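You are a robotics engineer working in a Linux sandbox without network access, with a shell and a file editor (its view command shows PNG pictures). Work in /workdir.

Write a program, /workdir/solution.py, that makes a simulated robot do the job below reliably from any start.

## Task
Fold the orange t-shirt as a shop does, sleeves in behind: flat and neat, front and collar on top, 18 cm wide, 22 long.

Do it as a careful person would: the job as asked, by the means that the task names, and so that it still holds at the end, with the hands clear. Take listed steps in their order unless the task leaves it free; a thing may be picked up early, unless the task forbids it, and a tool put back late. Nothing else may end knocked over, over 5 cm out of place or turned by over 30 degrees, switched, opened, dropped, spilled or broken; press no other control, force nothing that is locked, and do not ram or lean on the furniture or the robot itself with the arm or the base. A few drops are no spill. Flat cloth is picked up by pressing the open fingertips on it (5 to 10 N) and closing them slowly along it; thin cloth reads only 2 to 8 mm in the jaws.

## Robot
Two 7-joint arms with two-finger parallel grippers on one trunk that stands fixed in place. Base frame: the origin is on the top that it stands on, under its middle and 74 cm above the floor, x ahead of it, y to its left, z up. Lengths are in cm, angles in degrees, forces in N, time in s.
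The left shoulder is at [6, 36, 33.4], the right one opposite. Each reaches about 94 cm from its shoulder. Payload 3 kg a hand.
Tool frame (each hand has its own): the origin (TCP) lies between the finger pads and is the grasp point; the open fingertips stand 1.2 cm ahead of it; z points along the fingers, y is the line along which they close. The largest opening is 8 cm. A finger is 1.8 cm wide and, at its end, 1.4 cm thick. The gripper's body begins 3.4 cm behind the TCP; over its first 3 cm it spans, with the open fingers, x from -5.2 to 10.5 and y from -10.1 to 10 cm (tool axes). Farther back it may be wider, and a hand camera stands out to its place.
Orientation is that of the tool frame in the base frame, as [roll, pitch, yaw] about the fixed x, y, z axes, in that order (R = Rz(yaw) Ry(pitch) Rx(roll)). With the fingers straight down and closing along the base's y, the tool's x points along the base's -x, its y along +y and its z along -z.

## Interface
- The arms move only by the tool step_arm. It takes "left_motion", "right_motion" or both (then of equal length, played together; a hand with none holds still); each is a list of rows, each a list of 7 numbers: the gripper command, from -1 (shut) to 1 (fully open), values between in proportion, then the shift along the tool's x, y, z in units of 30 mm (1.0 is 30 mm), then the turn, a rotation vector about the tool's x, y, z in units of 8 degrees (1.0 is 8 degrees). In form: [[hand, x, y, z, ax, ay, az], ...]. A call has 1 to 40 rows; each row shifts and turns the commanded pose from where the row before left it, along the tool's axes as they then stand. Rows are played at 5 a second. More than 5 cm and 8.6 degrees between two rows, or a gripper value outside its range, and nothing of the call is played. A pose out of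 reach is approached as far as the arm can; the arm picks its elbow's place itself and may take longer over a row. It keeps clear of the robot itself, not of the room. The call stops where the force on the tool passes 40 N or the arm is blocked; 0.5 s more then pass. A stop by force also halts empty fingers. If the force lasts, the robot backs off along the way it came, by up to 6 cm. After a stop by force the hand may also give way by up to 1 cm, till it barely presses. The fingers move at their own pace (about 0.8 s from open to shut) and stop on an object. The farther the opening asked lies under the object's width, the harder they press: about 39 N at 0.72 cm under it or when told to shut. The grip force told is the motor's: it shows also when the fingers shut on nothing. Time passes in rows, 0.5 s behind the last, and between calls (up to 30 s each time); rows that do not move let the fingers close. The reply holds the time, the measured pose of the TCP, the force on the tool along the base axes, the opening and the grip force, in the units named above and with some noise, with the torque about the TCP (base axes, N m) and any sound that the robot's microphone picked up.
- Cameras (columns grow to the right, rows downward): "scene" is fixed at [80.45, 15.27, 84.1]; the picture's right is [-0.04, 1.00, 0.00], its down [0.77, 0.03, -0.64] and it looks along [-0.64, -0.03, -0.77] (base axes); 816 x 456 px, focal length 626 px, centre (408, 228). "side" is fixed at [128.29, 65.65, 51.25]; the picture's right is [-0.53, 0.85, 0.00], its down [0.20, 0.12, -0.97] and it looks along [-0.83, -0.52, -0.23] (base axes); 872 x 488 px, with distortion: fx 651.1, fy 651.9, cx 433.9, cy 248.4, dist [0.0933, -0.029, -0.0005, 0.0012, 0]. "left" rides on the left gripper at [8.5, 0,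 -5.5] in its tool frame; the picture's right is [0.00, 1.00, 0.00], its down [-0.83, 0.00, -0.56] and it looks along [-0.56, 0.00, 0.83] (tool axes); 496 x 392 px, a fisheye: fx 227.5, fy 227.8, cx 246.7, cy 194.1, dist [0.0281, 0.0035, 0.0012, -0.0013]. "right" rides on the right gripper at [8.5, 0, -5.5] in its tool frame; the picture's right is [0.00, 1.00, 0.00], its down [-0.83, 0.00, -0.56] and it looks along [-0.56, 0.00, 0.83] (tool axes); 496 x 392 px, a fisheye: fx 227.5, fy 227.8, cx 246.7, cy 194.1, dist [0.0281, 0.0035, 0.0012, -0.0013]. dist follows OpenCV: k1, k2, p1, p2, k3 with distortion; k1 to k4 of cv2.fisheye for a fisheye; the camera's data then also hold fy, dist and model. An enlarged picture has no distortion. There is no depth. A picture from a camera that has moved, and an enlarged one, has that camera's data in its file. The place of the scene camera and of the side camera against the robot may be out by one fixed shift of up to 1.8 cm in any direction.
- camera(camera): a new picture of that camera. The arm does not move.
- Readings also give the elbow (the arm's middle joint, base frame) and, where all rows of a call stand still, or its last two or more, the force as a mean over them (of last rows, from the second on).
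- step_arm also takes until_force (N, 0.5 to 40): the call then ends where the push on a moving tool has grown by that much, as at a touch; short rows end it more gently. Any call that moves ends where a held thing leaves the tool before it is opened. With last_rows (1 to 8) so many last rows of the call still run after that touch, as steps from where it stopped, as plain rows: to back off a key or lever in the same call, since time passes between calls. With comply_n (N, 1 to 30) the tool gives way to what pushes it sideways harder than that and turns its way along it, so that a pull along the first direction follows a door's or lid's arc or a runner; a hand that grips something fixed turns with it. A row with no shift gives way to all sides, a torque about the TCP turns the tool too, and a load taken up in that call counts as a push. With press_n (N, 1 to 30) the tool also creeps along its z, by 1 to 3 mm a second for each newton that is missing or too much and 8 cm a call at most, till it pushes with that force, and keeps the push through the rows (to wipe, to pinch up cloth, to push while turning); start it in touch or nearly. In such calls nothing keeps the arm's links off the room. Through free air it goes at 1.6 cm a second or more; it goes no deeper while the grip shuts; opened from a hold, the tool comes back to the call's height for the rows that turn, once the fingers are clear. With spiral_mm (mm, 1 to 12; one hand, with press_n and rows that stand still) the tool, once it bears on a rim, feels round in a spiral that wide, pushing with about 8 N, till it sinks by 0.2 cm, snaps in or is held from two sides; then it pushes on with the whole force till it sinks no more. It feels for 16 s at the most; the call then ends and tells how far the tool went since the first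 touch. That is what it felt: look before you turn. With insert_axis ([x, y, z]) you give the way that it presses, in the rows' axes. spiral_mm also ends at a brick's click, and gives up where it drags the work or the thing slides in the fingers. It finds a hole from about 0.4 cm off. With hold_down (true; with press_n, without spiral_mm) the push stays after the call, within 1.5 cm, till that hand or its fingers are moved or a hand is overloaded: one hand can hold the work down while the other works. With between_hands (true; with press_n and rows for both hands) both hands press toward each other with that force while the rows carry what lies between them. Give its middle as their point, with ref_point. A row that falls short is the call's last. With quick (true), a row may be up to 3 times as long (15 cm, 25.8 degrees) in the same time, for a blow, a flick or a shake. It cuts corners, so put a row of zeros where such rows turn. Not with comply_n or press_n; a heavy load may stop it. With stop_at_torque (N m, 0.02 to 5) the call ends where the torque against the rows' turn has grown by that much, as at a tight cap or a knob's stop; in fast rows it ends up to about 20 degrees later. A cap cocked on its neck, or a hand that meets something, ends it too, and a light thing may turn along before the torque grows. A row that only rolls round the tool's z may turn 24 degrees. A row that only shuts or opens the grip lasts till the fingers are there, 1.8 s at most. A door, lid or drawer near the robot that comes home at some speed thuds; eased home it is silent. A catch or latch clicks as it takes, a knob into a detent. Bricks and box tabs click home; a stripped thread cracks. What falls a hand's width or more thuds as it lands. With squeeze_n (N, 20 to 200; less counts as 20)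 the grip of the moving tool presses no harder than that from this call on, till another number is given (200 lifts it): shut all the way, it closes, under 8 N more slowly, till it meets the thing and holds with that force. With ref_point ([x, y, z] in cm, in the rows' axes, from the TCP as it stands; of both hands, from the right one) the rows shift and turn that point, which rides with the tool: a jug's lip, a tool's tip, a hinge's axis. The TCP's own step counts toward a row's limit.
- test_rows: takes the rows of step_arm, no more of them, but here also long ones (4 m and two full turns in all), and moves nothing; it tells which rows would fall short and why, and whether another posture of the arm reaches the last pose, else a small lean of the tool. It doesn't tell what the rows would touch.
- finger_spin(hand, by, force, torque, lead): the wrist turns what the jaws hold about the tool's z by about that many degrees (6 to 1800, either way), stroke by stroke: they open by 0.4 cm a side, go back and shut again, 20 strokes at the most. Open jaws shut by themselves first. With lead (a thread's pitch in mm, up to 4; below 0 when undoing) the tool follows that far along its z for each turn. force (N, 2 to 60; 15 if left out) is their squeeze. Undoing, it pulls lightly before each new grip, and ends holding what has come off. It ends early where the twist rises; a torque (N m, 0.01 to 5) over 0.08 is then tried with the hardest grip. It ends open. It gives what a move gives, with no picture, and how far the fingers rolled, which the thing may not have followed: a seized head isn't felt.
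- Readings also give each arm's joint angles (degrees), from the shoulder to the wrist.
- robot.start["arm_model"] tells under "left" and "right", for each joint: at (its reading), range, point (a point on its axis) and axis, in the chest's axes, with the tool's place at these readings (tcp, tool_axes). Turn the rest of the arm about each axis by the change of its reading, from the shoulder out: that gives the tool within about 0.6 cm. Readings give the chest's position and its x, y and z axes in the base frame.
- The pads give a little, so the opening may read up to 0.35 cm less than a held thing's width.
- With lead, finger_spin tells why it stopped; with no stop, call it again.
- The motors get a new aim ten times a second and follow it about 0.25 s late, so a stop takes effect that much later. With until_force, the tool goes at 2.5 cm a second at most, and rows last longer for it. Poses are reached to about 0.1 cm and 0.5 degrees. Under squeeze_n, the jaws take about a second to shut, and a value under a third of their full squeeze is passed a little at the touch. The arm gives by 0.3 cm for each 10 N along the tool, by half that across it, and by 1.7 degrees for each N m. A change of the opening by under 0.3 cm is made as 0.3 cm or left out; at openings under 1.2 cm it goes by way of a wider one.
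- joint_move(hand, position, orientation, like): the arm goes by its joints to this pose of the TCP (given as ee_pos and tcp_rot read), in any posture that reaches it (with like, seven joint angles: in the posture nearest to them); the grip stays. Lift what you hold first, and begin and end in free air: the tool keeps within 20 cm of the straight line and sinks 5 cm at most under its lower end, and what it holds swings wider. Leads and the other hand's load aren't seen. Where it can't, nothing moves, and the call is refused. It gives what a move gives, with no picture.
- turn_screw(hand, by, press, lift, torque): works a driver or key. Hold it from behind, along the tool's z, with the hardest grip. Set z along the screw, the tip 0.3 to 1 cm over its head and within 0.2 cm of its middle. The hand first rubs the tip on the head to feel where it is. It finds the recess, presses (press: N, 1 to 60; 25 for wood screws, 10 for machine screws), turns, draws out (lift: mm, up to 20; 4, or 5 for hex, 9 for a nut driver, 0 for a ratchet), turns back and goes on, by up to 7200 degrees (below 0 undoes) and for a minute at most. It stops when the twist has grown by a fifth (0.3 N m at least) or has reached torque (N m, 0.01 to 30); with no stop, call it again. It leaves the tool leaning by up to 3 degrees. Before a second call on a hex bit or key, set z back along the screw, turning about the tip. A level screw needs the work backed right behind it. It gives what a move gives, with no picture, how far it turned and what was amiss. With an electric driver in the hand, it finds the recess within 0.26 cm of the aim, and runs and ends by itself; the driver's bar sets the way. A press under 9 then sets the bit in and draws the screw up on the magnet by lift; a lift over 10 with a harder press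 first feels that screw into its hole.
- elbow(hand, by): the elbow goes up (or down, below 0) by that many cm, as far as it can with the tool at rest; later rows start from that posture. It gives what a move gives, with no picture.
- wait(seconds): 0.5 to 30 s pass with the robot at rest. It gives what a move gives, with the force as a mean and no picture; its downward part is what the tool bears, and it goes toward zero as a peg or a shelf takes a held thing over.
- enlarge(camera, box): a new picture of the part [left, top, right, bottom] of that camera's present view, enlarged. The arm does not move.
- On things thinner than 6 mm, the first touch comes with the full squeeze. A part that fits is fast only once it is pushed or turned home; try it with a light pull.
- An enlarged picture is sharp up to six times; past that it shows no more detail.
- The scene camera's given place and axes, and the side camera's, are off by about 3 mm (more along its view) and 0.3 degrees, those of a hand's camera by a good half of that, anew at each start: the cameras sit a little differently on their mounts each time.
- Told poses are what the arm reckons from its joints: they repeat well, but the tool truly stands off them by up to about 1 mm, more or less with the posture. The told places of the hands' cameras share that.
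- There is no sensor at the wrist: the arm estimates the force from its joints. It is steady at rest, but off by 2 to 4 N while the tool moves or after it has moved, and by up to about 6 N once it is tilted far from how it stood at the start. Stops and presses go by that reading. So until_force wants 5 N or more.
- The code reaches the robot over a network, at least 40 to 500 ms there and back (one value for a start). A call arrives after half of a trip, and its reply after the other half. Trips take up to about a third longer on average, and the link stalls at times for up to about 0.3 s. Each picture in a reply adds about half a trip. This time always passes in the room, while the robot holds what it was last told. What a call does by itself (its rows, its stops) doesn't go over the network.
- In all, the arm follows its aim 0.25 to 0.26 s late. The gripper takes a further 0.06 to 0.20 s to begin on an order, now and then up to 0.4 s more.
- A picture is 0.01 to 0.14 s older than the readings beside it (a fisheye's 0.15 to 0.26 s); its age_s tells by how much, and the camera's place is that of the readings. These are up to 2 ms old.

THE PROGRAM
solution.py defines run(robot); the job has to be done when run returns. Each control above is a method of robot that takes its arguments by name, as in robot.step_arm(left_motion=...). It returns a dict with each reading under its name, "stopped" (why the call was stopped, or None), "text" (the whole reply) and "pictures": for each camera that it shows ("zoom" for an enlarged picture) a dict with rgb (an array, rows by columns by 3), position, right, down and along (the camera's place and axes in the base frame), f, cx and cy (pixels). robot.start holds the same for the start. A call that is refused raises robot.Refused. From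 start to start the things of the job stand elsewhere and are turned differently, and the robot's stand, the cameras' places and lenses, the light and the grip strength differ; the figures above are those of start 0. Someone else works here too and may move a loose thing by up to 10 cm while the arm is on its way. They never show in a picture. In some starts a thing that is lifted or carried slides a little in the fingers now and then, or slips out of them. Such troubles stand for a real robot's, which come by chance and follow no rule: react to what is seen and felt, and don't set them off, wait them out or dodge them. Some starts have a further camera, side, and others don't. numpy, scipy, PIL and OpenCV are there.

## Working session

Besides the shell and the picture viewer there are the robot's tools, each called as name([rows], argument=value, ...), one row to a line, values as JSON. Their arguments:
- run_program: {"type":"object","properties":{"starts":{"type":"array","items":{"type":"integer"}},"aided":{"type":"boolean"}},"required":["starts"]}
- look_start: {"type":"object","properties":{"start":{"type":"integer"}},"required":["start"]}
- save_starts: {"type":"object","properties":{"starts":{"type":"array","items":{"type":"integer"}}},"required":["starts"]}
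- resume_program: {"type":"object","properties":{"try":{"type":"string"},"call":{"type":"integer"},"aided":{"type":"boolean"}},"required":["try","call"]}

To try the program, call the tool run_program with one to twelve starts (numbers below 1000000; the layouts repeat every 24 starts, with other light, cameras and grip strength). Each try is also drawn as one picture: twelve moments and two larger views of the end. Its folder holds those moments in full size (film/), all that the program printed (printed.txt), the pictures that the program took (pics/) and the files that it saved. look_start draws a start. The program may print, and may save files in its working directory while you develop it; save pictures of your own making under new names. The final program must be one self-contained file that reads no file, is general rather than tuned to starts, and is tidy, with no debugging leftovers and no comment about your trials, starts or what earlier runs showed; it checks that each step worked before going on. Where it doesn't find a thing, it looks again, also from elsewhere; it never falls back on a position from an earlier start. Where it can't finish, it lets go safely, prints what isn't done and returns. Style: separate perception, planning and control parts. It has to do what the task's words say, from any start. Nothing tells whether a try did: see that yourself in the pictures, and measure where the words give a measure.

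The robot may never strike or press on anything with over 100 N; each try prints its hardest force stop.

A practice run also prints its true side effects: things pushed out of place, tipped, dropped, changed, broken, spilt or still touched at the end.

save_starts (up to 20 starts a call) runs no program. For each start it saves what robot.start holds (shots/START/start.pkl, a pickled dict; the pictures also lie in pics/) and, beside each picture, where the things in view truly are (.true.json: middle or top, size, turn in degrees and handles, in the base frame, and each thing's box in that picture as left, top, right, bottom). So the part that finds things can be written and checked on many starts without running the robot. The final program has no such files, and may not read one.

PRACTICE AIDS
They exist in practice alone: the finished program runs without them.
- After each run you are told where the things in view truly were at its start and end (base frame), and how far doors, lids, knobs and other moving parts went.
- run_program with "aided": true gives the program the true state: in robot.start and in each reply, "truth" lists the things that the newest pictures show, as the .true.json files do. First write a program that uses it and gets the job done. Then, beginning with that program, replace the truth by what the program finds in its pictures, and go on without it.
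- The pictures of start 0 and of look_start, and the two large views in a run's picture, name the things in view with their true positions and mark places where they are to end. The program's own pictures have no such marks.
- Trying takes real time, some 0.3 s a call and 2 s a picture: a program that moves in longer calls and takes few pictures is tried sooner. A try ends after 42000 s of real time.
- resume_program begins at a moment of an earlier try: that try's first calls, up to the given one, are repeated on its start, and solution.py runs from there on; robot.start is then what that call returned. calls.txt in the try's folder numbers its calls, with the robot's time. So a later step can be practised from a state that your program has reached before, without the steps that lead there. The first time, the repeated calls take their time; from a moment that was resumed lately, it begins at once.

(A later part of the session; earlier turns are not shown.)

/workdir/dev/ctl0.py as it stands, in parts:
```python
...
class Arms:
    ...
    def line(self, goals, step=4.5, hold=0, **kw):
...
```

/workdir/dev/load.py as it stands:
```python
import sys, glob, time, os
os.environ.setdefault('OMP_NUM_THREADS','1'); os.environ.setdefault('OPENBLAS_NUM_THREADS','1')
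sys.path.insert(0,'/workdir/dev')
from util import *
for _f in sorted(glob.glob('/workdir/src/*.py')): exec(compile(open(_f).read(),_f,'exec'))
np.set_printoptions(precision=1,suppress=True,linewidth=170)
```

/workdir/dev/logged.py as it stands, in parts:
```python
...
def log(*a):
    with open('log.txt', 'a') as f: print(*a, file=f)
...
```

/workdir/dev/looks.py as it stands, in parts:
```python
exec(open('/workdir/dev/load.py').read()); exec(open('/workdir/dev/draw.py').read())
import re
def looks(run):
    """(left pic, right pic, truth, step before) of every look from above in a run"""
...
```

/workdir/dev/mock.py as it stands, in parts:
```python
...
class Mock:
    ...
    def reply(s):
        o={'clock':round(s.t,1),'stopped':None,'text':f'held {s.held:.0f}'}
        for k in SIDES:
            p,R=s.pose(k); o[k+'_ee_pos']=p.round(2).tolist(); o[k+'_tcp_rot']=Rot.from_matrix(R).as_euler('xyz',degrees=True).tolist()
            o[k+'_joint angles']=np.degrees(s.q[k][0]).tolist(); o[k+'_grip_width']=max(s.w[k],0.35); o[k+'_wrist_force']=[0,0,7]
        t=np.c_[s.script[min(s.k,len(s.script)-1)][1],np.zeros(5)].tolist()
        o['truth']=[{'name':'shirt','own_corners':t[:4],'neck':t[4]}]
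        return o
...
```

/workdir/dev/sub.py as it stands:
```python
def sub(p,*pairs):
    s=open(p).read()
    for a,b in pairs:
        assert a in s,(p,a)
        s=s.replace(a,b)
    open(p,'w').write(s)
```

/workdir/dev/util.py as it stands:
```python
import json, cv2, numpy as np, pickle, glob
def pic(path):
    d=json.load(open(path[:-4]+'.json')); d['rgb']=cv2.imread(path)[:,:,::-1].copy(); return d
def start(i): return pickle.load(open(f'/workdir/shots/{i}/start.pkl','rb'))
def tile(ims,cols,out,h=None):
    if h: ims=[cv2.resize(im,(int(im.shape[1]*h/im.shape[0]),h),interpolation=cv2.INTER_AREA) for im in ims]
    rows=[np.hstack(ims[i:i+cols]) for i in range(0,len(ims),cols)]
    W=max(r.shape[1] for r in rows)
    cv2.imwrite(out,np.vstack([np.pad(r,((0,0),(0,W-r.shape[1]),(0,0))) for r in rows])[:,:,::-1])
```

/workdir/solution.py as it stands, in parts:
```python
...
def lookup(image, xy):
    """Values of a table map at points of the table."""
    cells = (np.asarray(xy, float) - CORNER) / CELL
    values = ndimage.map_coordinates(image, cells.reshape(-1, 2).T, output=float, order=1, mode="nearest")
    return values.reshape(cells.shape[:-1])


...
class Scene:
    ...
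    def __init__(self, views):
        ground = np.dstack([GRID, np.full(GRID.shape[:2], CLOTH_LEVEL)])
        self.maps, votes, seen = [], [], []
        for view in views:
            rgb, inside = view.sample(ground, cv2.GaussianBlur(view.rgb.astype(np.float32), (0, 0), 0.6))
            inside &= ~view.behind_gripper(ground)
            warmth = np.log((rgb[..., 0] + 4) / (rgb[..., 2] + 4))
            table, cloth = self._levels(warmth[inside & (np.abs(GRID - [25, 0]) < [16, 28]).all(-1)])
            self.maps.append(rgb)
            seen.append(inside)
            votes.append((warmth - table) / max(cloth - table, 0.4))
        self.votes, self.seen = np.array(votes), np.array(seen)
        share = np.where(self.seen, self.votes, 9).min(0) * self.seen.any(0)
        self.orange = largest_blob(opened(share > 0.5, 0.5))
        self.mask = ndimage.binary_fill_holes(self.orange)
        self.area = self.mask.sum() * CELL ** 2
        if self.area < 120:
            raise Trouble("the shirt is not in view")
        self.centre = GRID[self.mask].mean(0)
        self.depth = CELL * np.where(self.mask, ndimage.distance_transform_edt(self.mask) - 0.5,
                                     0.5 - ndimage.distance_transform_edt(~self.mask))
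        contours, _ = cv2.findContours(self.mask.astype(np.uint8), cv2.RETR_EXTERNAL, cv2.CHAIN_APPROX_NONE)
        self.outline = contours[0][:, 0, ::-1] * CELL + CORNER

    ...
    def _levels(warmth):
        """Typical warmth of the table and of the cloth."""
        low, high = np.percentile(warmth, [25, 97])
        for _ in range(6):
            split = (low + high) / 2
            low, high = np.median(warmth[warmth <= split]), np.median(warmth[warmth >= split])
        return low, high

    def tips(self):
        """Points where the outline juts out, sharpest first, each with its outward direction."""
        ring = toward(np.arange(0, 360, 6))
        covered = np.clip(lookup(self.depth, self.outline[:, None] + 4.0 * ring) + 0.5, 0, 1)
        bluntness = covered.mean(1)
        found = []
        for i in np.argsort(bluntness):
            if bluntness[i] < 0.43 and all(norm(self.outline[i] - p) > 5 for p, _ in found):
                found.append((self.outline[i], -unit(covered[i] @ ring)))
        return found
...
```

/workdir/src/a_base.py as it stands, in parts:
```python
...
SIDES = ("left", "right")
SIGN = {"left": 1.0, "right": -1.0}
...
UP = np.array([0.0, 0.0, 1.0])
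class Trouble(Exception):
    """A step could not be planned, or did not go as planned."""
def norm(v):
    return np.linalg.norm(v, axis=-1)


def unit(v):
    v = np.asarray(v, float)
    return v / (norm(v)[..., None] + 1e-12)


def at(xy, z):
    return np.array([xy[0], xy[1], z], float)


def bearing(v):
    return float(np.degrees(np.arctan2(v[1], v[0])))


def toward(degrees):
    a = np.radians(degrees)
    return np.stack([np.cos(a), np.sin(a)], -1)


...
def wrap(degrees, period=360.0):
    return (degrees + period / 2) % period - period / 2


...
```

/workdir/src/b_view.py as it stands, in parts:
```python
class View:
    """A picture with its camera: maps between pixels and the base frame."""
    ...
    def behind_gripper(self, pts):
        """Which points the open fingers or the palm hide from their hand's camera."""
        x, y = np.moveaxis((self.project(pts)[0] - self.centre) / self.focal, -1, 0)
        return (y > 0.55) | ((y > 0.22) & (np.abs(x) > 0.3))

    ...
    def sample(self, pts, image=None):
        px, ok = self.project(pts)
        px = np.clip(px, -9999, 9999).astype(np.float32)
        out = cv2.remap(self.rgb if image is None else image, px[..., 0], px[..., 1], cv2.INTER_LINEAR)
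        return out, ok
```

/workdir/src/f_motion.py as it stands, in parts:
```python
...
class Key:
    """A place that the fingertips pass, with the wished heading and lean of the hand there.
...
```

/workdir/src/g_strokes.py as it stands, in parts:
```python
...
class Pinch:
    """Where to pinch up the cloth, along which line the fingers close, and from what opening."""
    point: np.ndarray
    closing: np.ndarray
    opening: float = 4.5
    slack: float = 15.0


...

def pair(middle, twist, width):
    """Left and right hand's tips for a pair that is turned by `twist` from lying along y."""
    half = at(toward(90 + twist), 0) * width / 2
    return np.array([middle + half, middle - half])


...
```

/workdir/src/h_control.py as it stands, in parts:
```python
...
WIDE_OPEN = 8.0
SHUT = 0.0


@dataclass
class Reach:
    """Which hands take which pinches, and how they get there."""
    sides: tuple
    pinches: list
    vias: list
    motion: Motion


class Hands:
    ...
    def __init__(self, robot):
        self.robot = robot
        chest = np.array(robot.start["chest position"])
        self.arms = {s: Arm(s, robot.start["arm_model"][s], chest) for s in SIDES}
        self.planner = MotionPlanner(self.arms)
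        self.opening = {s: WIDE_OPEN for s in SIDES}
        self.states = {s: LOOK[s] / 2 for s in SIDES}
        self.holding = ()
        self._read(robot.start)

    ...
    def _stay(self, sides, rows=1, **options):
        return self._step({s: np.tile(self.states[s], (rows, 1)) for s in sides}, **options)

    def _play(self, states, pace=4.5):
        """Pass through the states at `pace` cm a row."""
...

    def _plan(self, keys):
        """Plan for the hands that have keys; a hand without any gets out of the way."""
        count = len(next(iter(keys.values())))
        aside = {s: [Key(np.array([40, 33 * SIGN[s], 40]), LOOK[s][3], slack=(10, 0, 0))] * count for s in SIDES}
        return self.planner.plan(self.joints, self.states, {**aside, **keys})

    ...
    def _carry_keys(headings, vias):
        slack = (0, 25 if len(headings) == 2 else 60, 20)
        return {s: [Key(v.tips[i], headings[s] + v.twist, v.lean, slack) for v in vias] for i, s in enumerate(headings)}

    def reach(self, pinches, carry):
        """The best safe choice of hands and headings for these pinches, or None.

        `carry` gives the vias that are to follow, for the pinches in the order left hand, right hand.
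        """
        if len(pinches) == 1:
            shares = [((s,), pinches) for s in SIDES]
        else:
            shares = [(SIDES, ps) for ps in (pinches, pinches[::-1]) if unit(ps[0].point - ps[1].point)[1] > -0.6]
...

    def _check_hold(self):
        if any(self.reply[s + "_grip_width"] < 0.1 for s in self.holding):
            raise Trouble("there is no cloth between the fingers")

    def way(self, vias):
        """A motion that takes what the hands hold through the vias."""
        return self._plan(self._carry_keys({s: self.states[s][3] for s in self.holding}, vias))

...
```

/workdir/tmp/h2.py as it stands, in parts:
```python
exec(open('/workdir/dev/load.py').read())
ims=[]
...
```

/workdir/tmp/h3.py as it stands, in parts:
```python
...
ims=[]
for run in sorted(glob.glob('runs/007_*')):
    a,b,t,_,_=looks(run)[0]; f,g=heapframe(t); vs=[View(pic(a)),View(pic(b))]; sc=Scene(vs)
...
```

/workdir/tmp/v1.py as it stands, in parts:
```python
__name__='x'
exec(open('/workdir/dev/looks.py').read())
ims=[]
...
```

View /workdir/tmp/s.jpg

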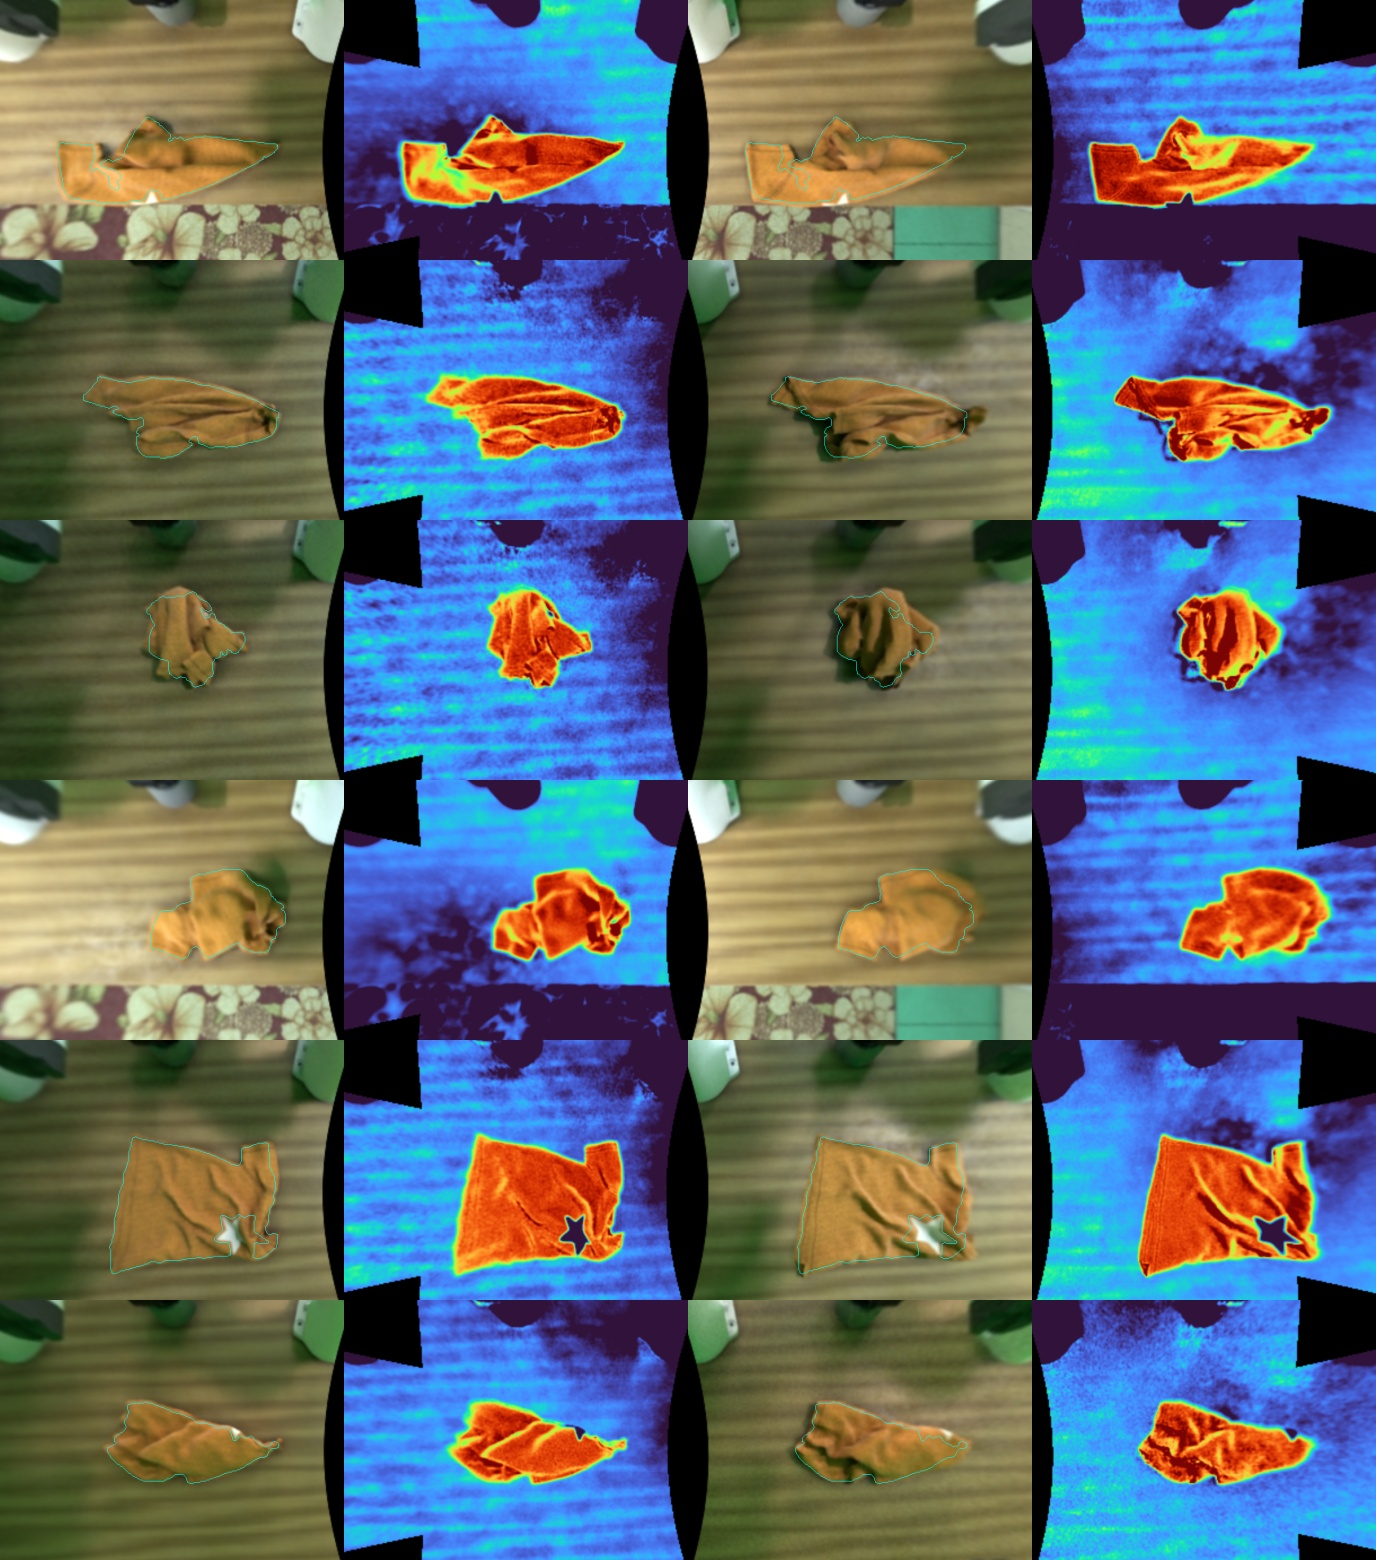

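```bash
cd /workdir; cat > src/c_scene.py <<'E'


CELL = 0.25
CORNER = np.array([-8.0, -48.0])
GRID = np.stack(np.meshgrid(np.arange(-8, 66, CELL), np.arange(-48, 48, CELL), indexing="ij"), -1)
CLOTH_LEVEL = 0.5


def lookup(image, xy):
    """Values of a table map at points of the table."""
    cells = (np.asarray(xy, float) - CORNER) / CELL
    values = ndimage.map_coordinates(image, cells.reshape(-1, 2).T, output=float, order=1, mode="nearest")
    return values.reshape(cells.shape[:-1])


def morph(mask, operation, radius):
    disc = cv2.getStructuringElement(cv2.MORPH_ELLIPSE, (2 * round(radius / CELL) + 1,) * 2)
    return cv2.morphologyEx(mask.astype(np.uint8), operation, disc) > 0


def local_mean(values, where, radius):
    total, weight = (cv2.GaussianBlur(np.float32(m), (0, 0), radius / CELL) for m in (values * where, where))
    return total / (weight + 1e-3)


def largest_blob(mask):
    labels, count = ndimage.label(mask)
    return labels == 1 + np.argmax(np.bincount(labels.ravel())[1:]) if count else mask


def depth_map(mask):
    """Distance to the mask's outline, positive inside."""
    inside, outside = ndimage.distance_transform_edt(mask), ndimage.distance_transform_edt(~mask)
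    return CELL * np.where(mask, inside - 0.5, 0.5 - outside)


class TableMap:
    """One hand camera's picture laid out on the table, with how much each cell is coloured like the cloth."""

    def __init__(self, view, level=CLOTH_LEVEL):
        ground = np.dstack([GRID, np.full(GRID.shape[:2], level)])
        rgb, inside = view.sample(ground, cv2.GaussianBlur(view.rgb.astype(np.float32), (0, 0), 0.6))
        self.seen = inside & ~view.behind_gripper(ground)
        self.light = np.log(rgb + 4)
        warmth = self.light[..., 0] - self.light[..., 2]
        table, cloth = self._levels(warmth[self.seen & (np.abs(GRID - [25, 0]) < [16, 28]).all(-1)])
        self.warmth = (warmth - table) / max(cloth - table, 0.4)

    @staticmethod
    def _levels(warmth):
        """Typical warmth of the table and of the cloth."""
        low, high = np.percentile(warmth, [25, 97])
        for _ in range(6):
            split = (low + high) / 2
            low, high = np.median(warmth[warmth <= split]), np.median(warmth[warmth >= split])
        return low, high

    def edge(self):
        """How far ahead the table's colour ends."""
        bare = self.seen & (np.abs(GRID[..., 1]) < 34) & (self.warmth < 0.5)
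        table = (bare & (self.warmth > -0.45)).sum(1) > 0.5 * bare.sum(1)
        x = GRID[:, 0, 0]
        return x[np.argmax((x > 62) | (~table & (x > 34)))]

    def cloth(self, edge):
        """Masks of the whole shirt and of the white print on its front."""
        on_table = self.seen & (GRID[..., 0] < edge - 0.5)
        bare = on_table & (self.warmth > -0.6) & ~morph(self.warmth > 0.55, cv2.MORPH_DILATE, 1.5)
        warmth = self.warmth - np.minimum(local_mean(self.warmth, bare, 5.0), 0.05)
        orange = largest_blob(morph(self.seen & (warmth > 0.5), cv2.MORPH_OPEN, 0.5))
        bright = self.light[..., 1] > local_mean(self.light[..., 1], orange, 2.0)
        labels, count = ndimage.label(on_table & bright & (warmth < -0.55))
        near, white = morph(orange, cv2.MORPH_DILATE, 1.25), np.zeros_like(orange)
        for blob in (labels == i for i in np.unique(labels[near]) if i):
            rim = blob & ~ndimage.binary_erosion(blob)
            white |= blob & (near[rim].mean() > 0.5)
        patch = morph(orange | white, cv2.MORPH_CLOSE, 0.75) & morph(white, cv2.MORPH_DILATE, 2.0)
        return ndimage.binary_fill_holes(orange | patch), white


class Scene:
    """The shirt on the table, mapped from pictures taken from above."""

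    def __init__(self, views, level=CLOTH_LEVEL):
        self.views, self.maps = views, [TableMap(view, level) for view in views]
        self.edge = min(m.edge() for m in self.maps)
        masks, prints = np.swapaxes([m.cloth(self.edge) for m in self.maps], 0, 1)
        seen = np.array([m.seen for m in self.maps])
        self.mask = largest_blob(morph((masks | ~seen).all(0) & masks.any(0), cv2.MORPH_OPEN, 0.5))
        self.print = prints.any(0) & self.mask
        self.area = self.mask.sum() * CELL ** 2
        if self.area < 120:
            raise Trouble("the shirt is not in view")
        self.centre = GRID[self.mask].mean(0)
        self.depth = depth_map(self.mask)
        contours, _ = cv2.findContours(self.mask.astype(np.uint8), cv2.RETR_EXTERNAL, cv2.CHAIN_APPROX_NONE)
        self.outline = contours[0][:, 0, ::-1] * CELL + CORNER

    def tips(self):
        """Points where the outline juts out, sharpest first, each with its outward direction."""
        ring = toward(np.arange(0, 360, 6))
        covered = np.clip(lookup(self.depth, self.outline[:, None] + 4.0 * ring) + 0.5, 0, 1)
        bluntness = covered.mean(1)
        found = []
        for i in np.argsort(bluntness):
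            if bluntness[i] < 0.43 and all(norm(self.outline[i] - p) > 5 for p, _ in found):
                found.append((self.outline[i], -unit(covered[i] @ ring)))
        return found


E
cat > dev/draw.py <<'E'
def top(im,k=2):
    # table map -> picture with x down, y right
    return cv2.resize(np.clip(im,0,255).astype(np.uint8),None,fx=k,fy=k,interpolation=cv2.INTER_LINEAR)
def px(p,k=2):
    return np.round(((np.asarray(p)[...,:2]-CORNER)/CELL*k+(k-1)/2)[...,::-1]).astype(np.int32)
def draw_scene(sc,k=2,which=None):
    w=np.array([m.seen for m in sc.maps])[...,None]*1.0; rgb=np.exp([m.light for m in sc.maps])-4
    im=(rgb*w).sum(0)/np.maximum(w.sum(0),1) if which is None else rgb[which]
    im=top(im*210/np.median(im[sc.mask][:,0]),k)
    cv2.polylines(im,[px(sc.outline,k)],True,(0,255,255),1)
    cv2.polylines(im,[px([[sc.edge,-40],[sc.edge,40]],k)],False,(255,0,255),1)
    for c in cv2.findContours(sc.print.astype(np.uint8),0,1)[0]: cv2.polylines(im,[c*k],True,(255,0,0),1)
    return im
E
cat > tmp/v2.py <<'E'
__name__='x'
exec(open('/workdir/dev/looks.py').read())
ims=[]
for run in sorted(glob.glob('runs/007_*')):
    E=[]
    for a,b,t,st,n in looks(run)[:4]:
        t0=time.time()
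        try: sc=Scene([View(pic(a)),View(pic(b))])
        except Trouble: continue
        E.append([m.edge() for m in sc.maps]); dt=time.time()-t0
        ims.append(draw_scene(sc)[90:500,130:640])
    print(run,np.array(E).ravel(),round(dt,2))
tile(ims,7,'tmp/s.jpg',190)
E
python3 tmp/v2.py
```

```text
runs/007_start0 [62.2 40.2 62.2 40.2] 0.16
runs/007_start1 [62.2 62.2 62.2 62.2 62.2 62.2 62.2 62.2] 0.14
runs/007_start10 [62.2 45.  62.2 45.  62.2 45.  62.2 44.8] 0.12
runs/007_start11 [62.2 62.2 62.2 62.2 62.2 62.2 62.2 62.2] 0.12
runs/007_start12 [62.2 45.  62.2 45.  62.2 45.  62.2 45. ] 0.11
runs/007_start13 [62.2 44.8 62.2 45.  62.2 44.8 62.2 45. ] 0.11
runs/007_start17 [62.2 62.2 62.2 62.2 62.2 62.2 62.2 62.2] 0.11
runs/007_start2 [62.2 62.2 62.2 62.2 62.2 62.2 62.2 62.2] 0.13
runs/007_start3 [62.2 44.8 62.2 44.8 62.2 44.8 62.2 44.8] 0.1
runs/007_start4 [62.2 45.2 62.2 45.2 62.2 45.  62.2 45. ] 0.14
runs/007_start5 [62.2 44.8 62.2 44.8 62.2 44.8 62.2 44.8] 0.11
runs/007_start6 [62.2 44.8 45.5 44.8 62.2 44.8 62.2 44.8] 0.12
```

View /workdir/tmp/s.jpg

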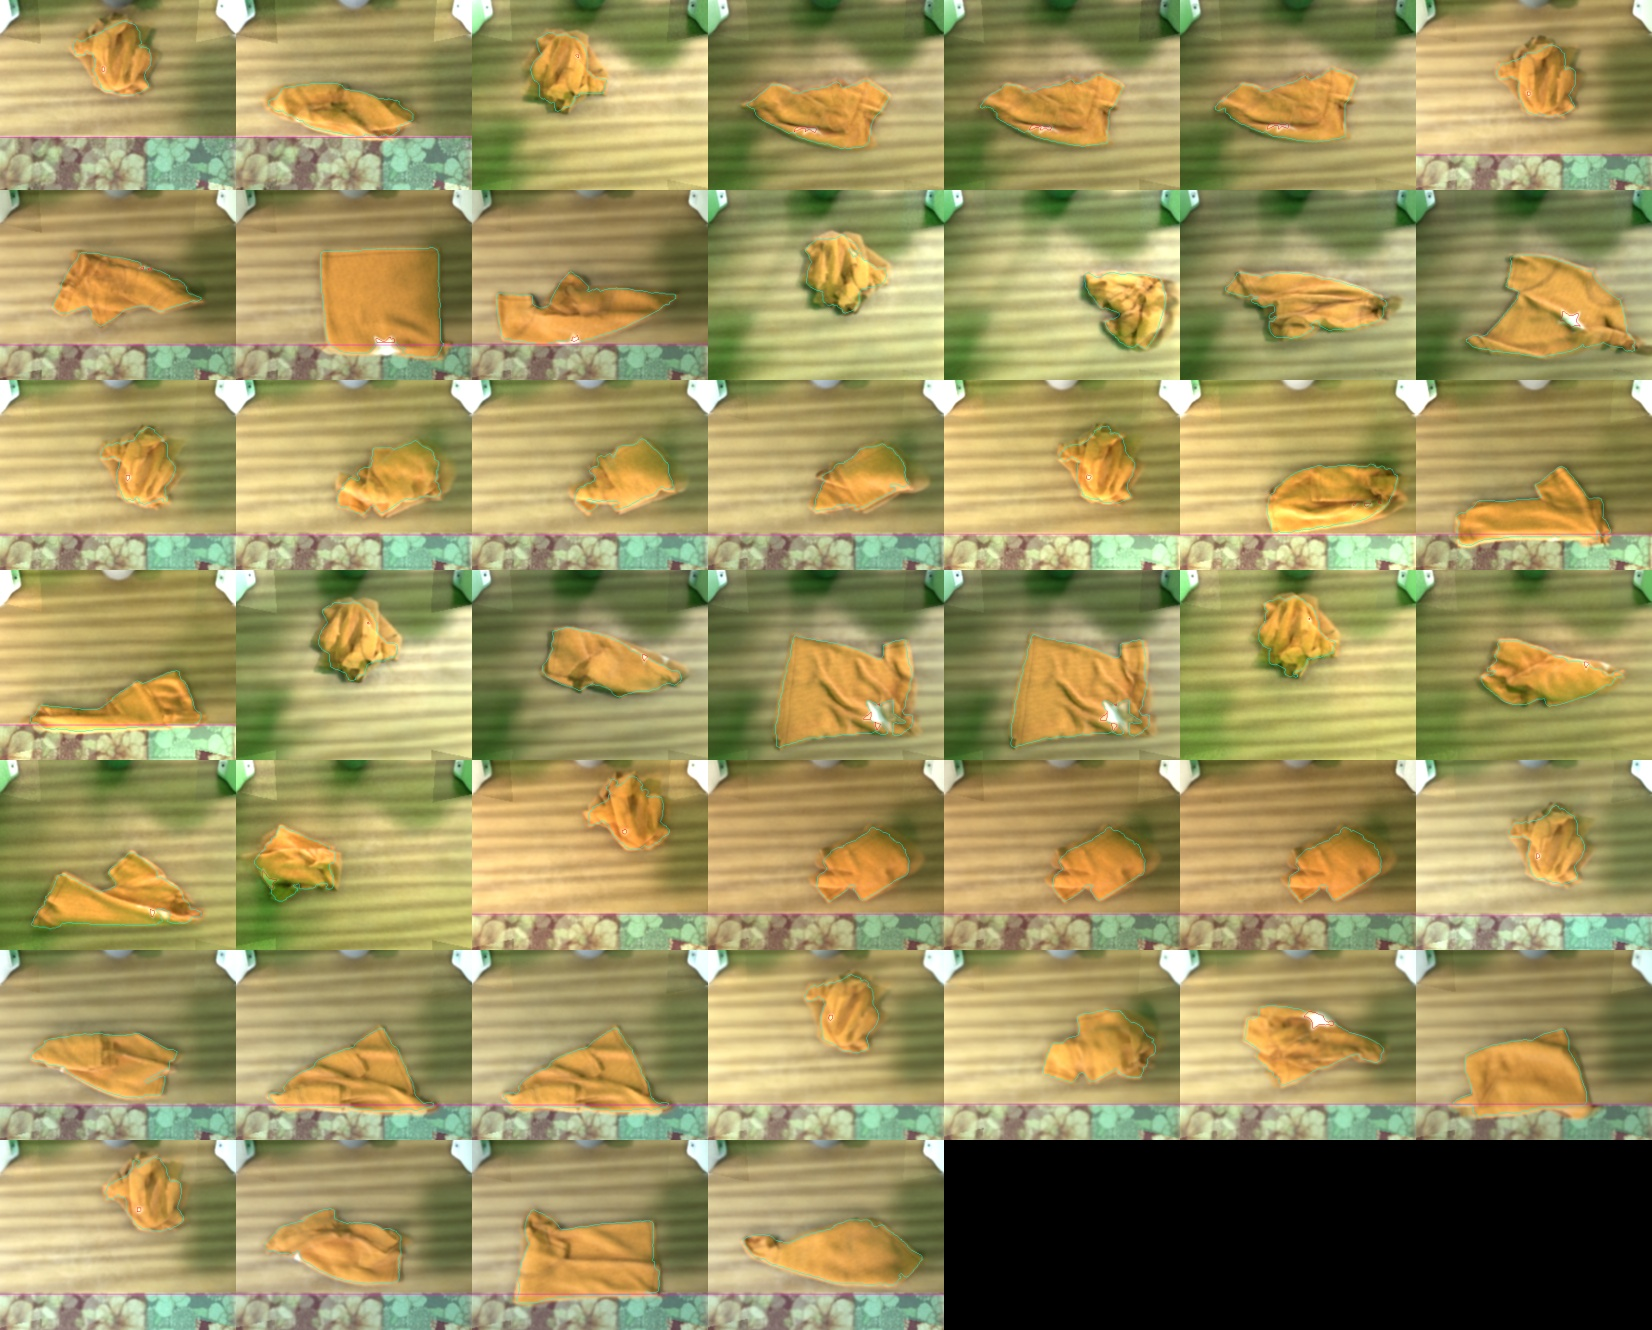

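```bash
cd /workdir; cat dev/sub.py; cat > tmp/p.py <<'E'
import sys; sys.path.insert(0,'dev')
from sub import sub
sub('src/c_scene.py',('''        """How far ahead the table's colour ends."""
        bare = self.seen & (np.abs(GRID[..., 1]) < 34) & (self.warmth < 0.5)
        table = (bare & (self.warmth > -0.45)).sum(1) > 0.5 * bare.sum(1)
        x = GRID[:, 0, 0]
        return x[np.argmax((x > 62) | (~table & (x > 34)))]
''','''        """How far ahead the table ends: there the hue changes all along a line."""
        bare = self.seen & (np.abs(GRID[..., 1]) < 36) & (self.warmth < 0.5)
        hue = self.light - self.light.mean(-1, keepdims=True)
        change, both = norm(hue[8:] - hue[:-8]), bare[8:] & bare[:-8]
        changed = (both & (change > 0.12)).sum(1) > 0.6 * both.sum(1) + 10
        x = GRID[4:-4, 0, 0]
        found = x[changed & (x > 30) & (x < FARTHEST)]
        return found[found < found[0] + 2.1].mean() if len(found) else FARTHEST
'''),('CLOTH_LEVEL = 0.5\n','CLOTH_LEVEL = 0.5\nFARTHEST = 60.0\n'))
E
python3 tmp/p.py; python3 tmp/v2.py; cat > tmp/v3.py <<'E'
exec(open('/workdir/dev/load.py').read())
for i in range(24):
    s=start(i); v=View(s['pictures']['scene']); v.behind_gripper=lambda g:np.zeros(g.shape[:2],bool)
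    print(i,v.pos,'side' in s['pictures'],TableMap(v,0).edge(),[TableMap(View(s['pictures'][k]),0).edge() for k in SIDES])
E
python3 tmp/v3.py 2>&1 | sed 's/np.float64//g'
```

```text
def sub(p,*pairs):
    s=open(p).read()
    for a,b in pairs:
        assert a in s,(p,a)
        s=s.replace(a,b)
    open(p,'w').write(s)
runs/007_start0 [40.  40.  40.2 40. ] 0.13
runs/007_start1 [60. 60. 60. 60. 60. 60. 60. 60.] 0.12
runs/007_start10 [44.9 45.  44.8 45.  60.  44.8 44.8 44.8] 0.12
runs/007_start11 [60. 60. 60. 60. 60. 60. 60. 60.] 0.13
runs/007_start12 [44.5 45.  44.5 45.  44.5 44.9 44.5 45. ] 0.12
runs/007_start13 [45.  44.8 44.9 44.8 45.2 44.6 45.4 44.6] 0.12
runs/007_start17 [60. 60. 60. 60. 60. 60. 60. 60.] 0.13
runs/007_start2 [60. 60. 60. 60. 60. 60. 60. 60.] 0.14
runs/007_start3 [44.8 44.6 44.8 44.8 44.8 44.8 44.8 44.8] 0.14
runs/007_start4 [44.6 45.2 44.6 45.  60.  45.  60.  45. ] 0.13
runs/007_start5 [44.9 45.  44.9 45.  44.9 44.9 45.5 44.9] 0.14
runs/007_start6 [44.6 44.9 44.6 44.8 60.  44.6 44.6 44.8] 0.13
0 [80.5 15.3 84.1] True 42.8 [(40.25), (40.375)]
1 [34.6 60.4 62.5] True 60.0 [60.0, 60.0]
2 [-11.7 -40.2  87.7] True 60.0 [60.0, 60.0]
Traceback (most recent call last):
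  File "/workdir/tmp/v3.py", line 4, in <module>
    print(i,v.pos,'side' in s['pictures'],TableMap(v,0).edge(),[TableMap(View(s['pictures'][k]),0).edge() for k in SIDES])
                                                                ~~~~~~~~^^^^^^^^^^^^^^^^^^^^^^^^^^
  File "/workdir/src/c_scene.py", line 47, in __init__
    table, cloth = self._levels(warmth[self.seen & (np.abs(GRID - [25, 0]) < [16, 28]).all(-1)])
                   ~~~~~~~~~~~~^^^^^^^^^^^^^^^^^^^^^^^^^^^^^^^^^^^^^^^^^^^^^^^^^^^^^^^^^^^^^^^^^
  File "/workdir/src/c_scene.py", line 53, in _levels
    low, high = np.percentile(warmth, [25, 97])
                ~~~~~~~~~~~~~^^^^^^^^^^^^^^^^^^
IndexError: index -1 is out of bounds for axis 0 with size 0
```

```bash
cd /workdir; cat > tmp/v3.py <<'E'
exec(open('/workdir/dev/load.py').read()); exec(open('/workdir/dev/draw.py').read())
def e(v):
    try: return round(float(TableMap(v,0).edge()),1)
    except IndexError: return None
ims=[]
for i in range(24):
    s=start(i); v=View(s['pictures']['scene']); v.behind_gripper=lambda g:np.zeros(g.shape[:2],bool)
    print(i,v.pos,'side' in s['pictures'],e(v),[e(View(s['pictures'][k])) for k in SIDES], np.array(s['arm_model']['left']['point'][0])+s['chest position'])
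E
python3 tmp/v3.py
```

```text
0 [80.5 15.3 84.1] True 42.8 [40.2, 40.4] [ 6.  36.  33.4]
1 [34.6 60.4 62.5] True 60.0 [60.0, 60.0] [ 6.  36.  33.4]
2 [-11.7 -40.2  87.7] True 60.0 [60.0, 60.0] [ 6.  36.  33.4]
3 [97.2  5.7 79.2] True 52.2 [60.0, None] [ 6.  36.  33.4]
4 [93.8 35.  67.4] True 60.0 [60.0, None] [ 6.  36.  33.4]
5 [98.9  7.7 78.2] True 50.1 [45.4, None] [ 6.  36.  33.4]
6 [87.9 13.5 69.4] True 60.0 [60.0, 44.9] [ 6.  36.  33.4]
7 [32.1 57.2 62.3] True 60.0 [60.0, 60.0] [ 6.  36.  33.4]
8 [78.   1.8 84.7] True 44.6 [60.0, 45.1] [ 6.  36.  33.4]
9 [-17.3  38.4  68.1] True 60.0 [60.0, 60.0] [ 6.  36.  33.4]
10 [74.4 31.4 86.1] True 45.5 [45.5, 45.0] [ 6.  36.  33.4]
11 [-24.2 -58.3  93. ] True 60.0 [60.0, 60.0] [ 6.  36.  33.4]
12 [86.  17.5 77. ] True 45.5 [44.8, 45.0] [ 6.  36.  33.4]
13 [90.8 18.7 71.1] True 45.5 [45.6, 45.4] [ 6.  36.  33.4]
14 [80.9 -0.7 81.2] True 60.0 [60.0, 45.2] [ 6.  36.  33.4]
15 [14.5 76.5 83. ] True 60.0 [60.0, 60.0] [ 6.  36.  33.4]
16 [72.5  7.9 83.3] True 60.0 [60.0, 44.6] [ 6.  36.  33.4]
17 [-14.9  49.3 113.8] True 60.0 [60.0, 60.0] [ 6.  36.  33.4]
18 [95.8 27.7 68.2] True 47.1 [60.0, 45.1] [ 6.  36.  33.4]
19 [ 95.5  -4.9 114.7] True 60.0 [45.4, 45.1] [ 6.  36.  33.4]
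20 [ 21.7 -56.9  62.3] True 45.8 [60.0, 45.1] [ 6.  36.  33.4]
21 [100.2  15.6  72.2] True 60.0 [45.1, 45.5] [ 6.  36.  33.4]
22 [ 47.3 -27.6  75.4] True 51.2 [60.0, 60.0] [ 6.  36.  33.4]
23 [73.8 15.  81. ] True 46.1 [60.0, 45.0] [ 6.  36.  33.4]
```

```bash
cd /workdir
cat > tmp/p.py <<'E'
s=open('src/h_control.py').read()
a=s.index('    def reach(self'); b=s.index('    def _check_hold')
s=s[:a]+'''    def _approach(self, side, pinch, flip):
        middle = bearing(pinch.point - self.arms[side].base) - 45 * SIGN[side]
        heading = middle + wrap(bearing(pinch.closing) + 90 + flip - middle)
        tip, now = at(pinch.point, CLOTH_LEVEL), self.states[side]
        return [Key((tip + now[:3]) / 2 + 4 * UP, (heading + now[3]) / 2, slack=(8, 60, 30)),
                Key(tip, heading, slack=(0, pinch.slack, 20), level=True, back=8),
                Key(tip, tied=True, back=1.3)]

    def _approaches(self, side, spot):
        """The easiest ways for one hand to take one of a spot's pinches."""
        found = []
        for pinch, flip in itertools.product(spot, (0, 180)):
            keys = self._approach(side, pinch, flip)
            motion = self._plan({side: keys}, rounds=5)
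            if motion.breach < 1.3:
                found.append((motion.cost + pinch.cost, pinch, keys))
        return [way[1:] for way in sorted(found, key=lambda way: way[0])[:4]]

    def reach(self, spots, routes):
        """The best safe way to pinch the spots, one hand for each, and carry them along a route; or None.

        `routes` gives the routes, best first, for the pinches in the order left hand, right hand.
        """
        if len(spots) == 1:
            shares = [((s,), spots) for s in SIDES]
        else:
            shares = [(SIDES, (a, b)) for a, b in (spots, spots[::-1]) if unit(a[0].point - b[0].point)[1] > -0.6]
        choices = []
        for sides, ordered in shares:
            found = []
            for ways in itertools.product(*map(self._approaches, sides, ordered)):
                pinches, keys = zip(*ways)
                if routes(pinches):
                    motion = self._plan(dict(zip(sides, keys)), rounds=7)
                    found += [(motion.cost + sum(p.cost for p in pinches), sides, pinches, keys)] * bool(motion.breach < 1.2)
            choices += sorted(found, key=lambda c: c[0])[:4]
        best, least = None, np.inf
        for base_cost, sides, pinches, keys in sorted(choices, key=lambda c: c[0]):
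            for rank, route in enumerate(routes(pinches)):
                if base_cost + RANK_COST * rank > least:
                    break
                onward = self._carry_keys({s: k[1].heading for s, k in zip(sides, keys)}, route)
                motion = self._plan({s: k + onward[s] for s, k in zip(sides, keys)})
                cost = motion.cost + RANK_COST * rank + sum(p.cost for p in pinches)
                if motion.safe and cost < least:
                    best, least = Reach(sides, pinches, route, motion), cost
        return best

    def hover(self, reach):
        """Take the open fingers above their spots."""
        self.opening.update({s: p.opening for s, p in zip(reach.sides, reach.pinches)})
        self._play({s: states[:2] for s, states in reach.motion.states.items()})

    def press(self, reach):
        """Lower the fingertips step by step till they bear on the cloth."""
        self.holding = reach.sides
        states = np.array([reach.motion.states[s][2] for s in self.holding])
        states[:, :2] = [p.point for p in reach.pinches]
        floor = FINGER_WIDTH / 2 * np.sin(np.radians(norm(states[:, 4:]))) + 0.05
        states[:, 2] = floor + [p.thickness for p in reach.pinches]
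        idle = self._pushes()
        self._play({s: [reach.motion.states[s][2] + p.thickness * np.r_[UP, 0, 0, 0], state]
                    for s, p, state in zip(self.holding, reach.pinches, states)}, pace=2.4)
        for _ in range(6):
            pushes = self._pushes() - idle
            change = np.select([pushes < 4.0, pushes < 6.5, pushes > 15], [-0.6, -0.15, (pushes - 10) * ARM_GIVE])
            heights = np.maximum(states[:, 2] + change, floor)
            if np.abs(heights - states[:, 2]).max() < 0.05:
                return
            states[:, 2] = heights
            self._play({s: [state] for s, state in zip(self.holding, states)})

    def close(self):
        """Close the fingers along the cloth."""
        self.opening.update({s: SHUT for s in self.holding})
        self._stay(self.holding)
        self._check_hold()

    def _pushes(self):
        return np.array([self.reply[s + "_wrist_force"][2] for s in self.holding])

'''+s[b:]
s=s.replace('SHUT = 0.0\n','SHUT = 0.0\nFINGER_WIDTH = 1.8\nARM_GIVE = 0.03\nRANK_COST = 25.0\n').replace('def _plan(self, keys):','def _plan(self, keys, rounds=12):').replace('{**aside, **keys})','{**aside, **keys}, rounds)').replace('    vias: list\n    motion','    route: list\n    motion')
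open('src/h_control.py','w').write(s)
s=open('src/g_strokes.py').read()
s=s.replace('''    opening: float = 4.5
    slack: float = 15.0
''','''    opening: float = 3.6
    thickness: float = 0.0
    slack: float = 12.0
    cost: float = 0.0
''').replace('''def pair(''','''def spot_at(scene, tip, opening=3.6, thickness=0.0):
    """Pinches along various lines, each as near to `tip` as both fingers still stand on cloth."""
    near = tip + np.mgrid[-5:5.1:CELL, -5:5.1:CELL].reshape(2, -1).T
    spot = []
    for closing in toward(bearing(lookup(scene.mask, near) * (norm(near - tip) < 5) @ (near - tip)) + np.arange(0, 180, 45)):
        fingers = near[:, None] + np.outer([-0.5, 0, 0.5], closing) * opening
        room = np.minimum(lookup(scene.depth, fingers), scene.edge - fingers[..., 0])
        points = near[(room >= [0.8, 1.2, 0.8]).all(1)]
        if len(points):
            point = points[np.argmin(norm(points - tip))]
            spot.append(Pinch(point, closing, opening, thickness, cost=norm(point - tip) ** 2 / 2))
    return spot


def pair(''')
open('src/g_strokes.py','w').write(s)
E
python3 tmp/p.py; grep -n "want=" runs/005_start17/log.txt | head -8 | cut -c1-200; grep -h "text" runs/007_start10/log.txt | head -2 | cut -c1-500
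```

```text
1:t=2.1 real=5.3 rows=7 left want=[32.1 -0.4  9. ] got=[32.12 -0.4   8.94] rot_err=0.0 F=[0.7, 0.5, 0.9] w=4.79 q=[38.8, 15.7, 13.1, 138.3, 6.8, 39.4, 26.1] stop=None pics=[]
2:t=3.3 real=19.5 rows=3 left want=[32.1  -0.4   1.45] got=[32.17 -0.52  1.58] rot_err=0.2 F=[-2.3, -0.6, 10.6] w=4.79 q=[40.1, 27.4, 11.5, 135.9, 4.4, 30.1, 26.9] stop=None pics=[]
3:t=6.3 real=74.1 rows=5 left want=[32.1 -0.4  1.5] got=[32.21 -0.45  1.58] rot_err=0.2 F=[-1.4, 1.1, 5.5] w=0.34 q=[39.9, 27.4, 11.6, 136.0, 4.5, 30.1, 26.8] stop=None pics=[]
4:t=7.7 real=43.7 rows=4 left want=[37.1  8.6 12. ] got=[37.09  8.62 11.92] rot_err=0.2 F=[-0.4, -0.2, -0.1] w=0.34 q=[30.3, 7.3, 9.4, 143.8, 5.6, 43.2, 15.4] stop=None pics=[]
5:t=11.6 real=105.2 rows=13 right want=[13.5 -4.6  9. ] got=[13.55 -4.57  9.05] rot_err=0.3 F=[-0.1, -2.4, 0.1] w=4.79 q=[39.9, 0.0, 34.7, 161.8, 20.7, 31.0, 25.2] stop=None pics=[]
6:t=12.8 real=28.3 rows=3 right want=[13.5  -4.6   1.45] got=[13.63 -4.59  1.63] rot_err=0.4 F=[0.9, -0.2, 10.3] w=4.79 q=[44.3, 18.7, 25.8, 159.4, 5.1, 15.7, 34.4] stop=None pics=[]
7:t=19.2 real=184.2 rows=5 right want=[13.5 -4.6  1.5] got=[13.62 -4.56  1.68] rot_err=0.3 F=[1.1, -2.3, 5.0] w=0.3 q=[44.2, 18.5, 25.9, 159.4, 5.1, 15.8, 34.1] stop=None pics=[]
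8:t=23.2 real=110.1 rows=13 left want=[36. 17. 50.] got=[35.97 17.   49.99] rot_err=0.1 F=[0.1, 0.2, -0.1] w=0.34 q=[24.9, -18.3, -0.5, 111.9, 12.8, 113.6, 26.6] stop=None pics=[]
      text clock: 16.7 | left_ee_pos: [40.0, 33.0, 41.2] | left_tcp_rot: [180.0, 0.0, 90.1] | left_wrist_force: [-1.0, 0.5, -2.7] | left_mean force: [-0.99, 0.46, -2.69] | left_wrist_torque: [-0.13, -0.25, -0.04] | left_grip_width: 8.0 | left_grasp_force: 0.3 | left_joint angles: [17.5, -40.6, -9.8, 143.5, -6.5, 76.8, -78.4] | left_elbow: [-7.3, 41.68, 62.71] | right_ee_pos: [31.71, 8.14, 2.27] | right_tcp_rot: [180.0, -0.1, -117
      text clock: 22.4 | left_ee_pos: [39.99, 33.0, 41.2] | left_tcp_rot: [180.0, 0.0, 90.1] | left_wrist_force: [-0.9, 0.5, -2.7] | left_wrist_torque: [-0.13, -0.24, -0.05] | left_grip_width: 8.0 | left_grasp_force: 0.1 | left_joint angles: [17.5, -40.6, -9.8, 143.5, -6.5, 76.8, -78.4] | left_elbow: [-7.3, 41.68, 62.71] | right_ee_pos: [31.71, 8.23, 1.63] | right_tcp_rot: [180.0, 0.0, -117.7] | right_wrist_force: [1.1, -1.2, 6.9
```

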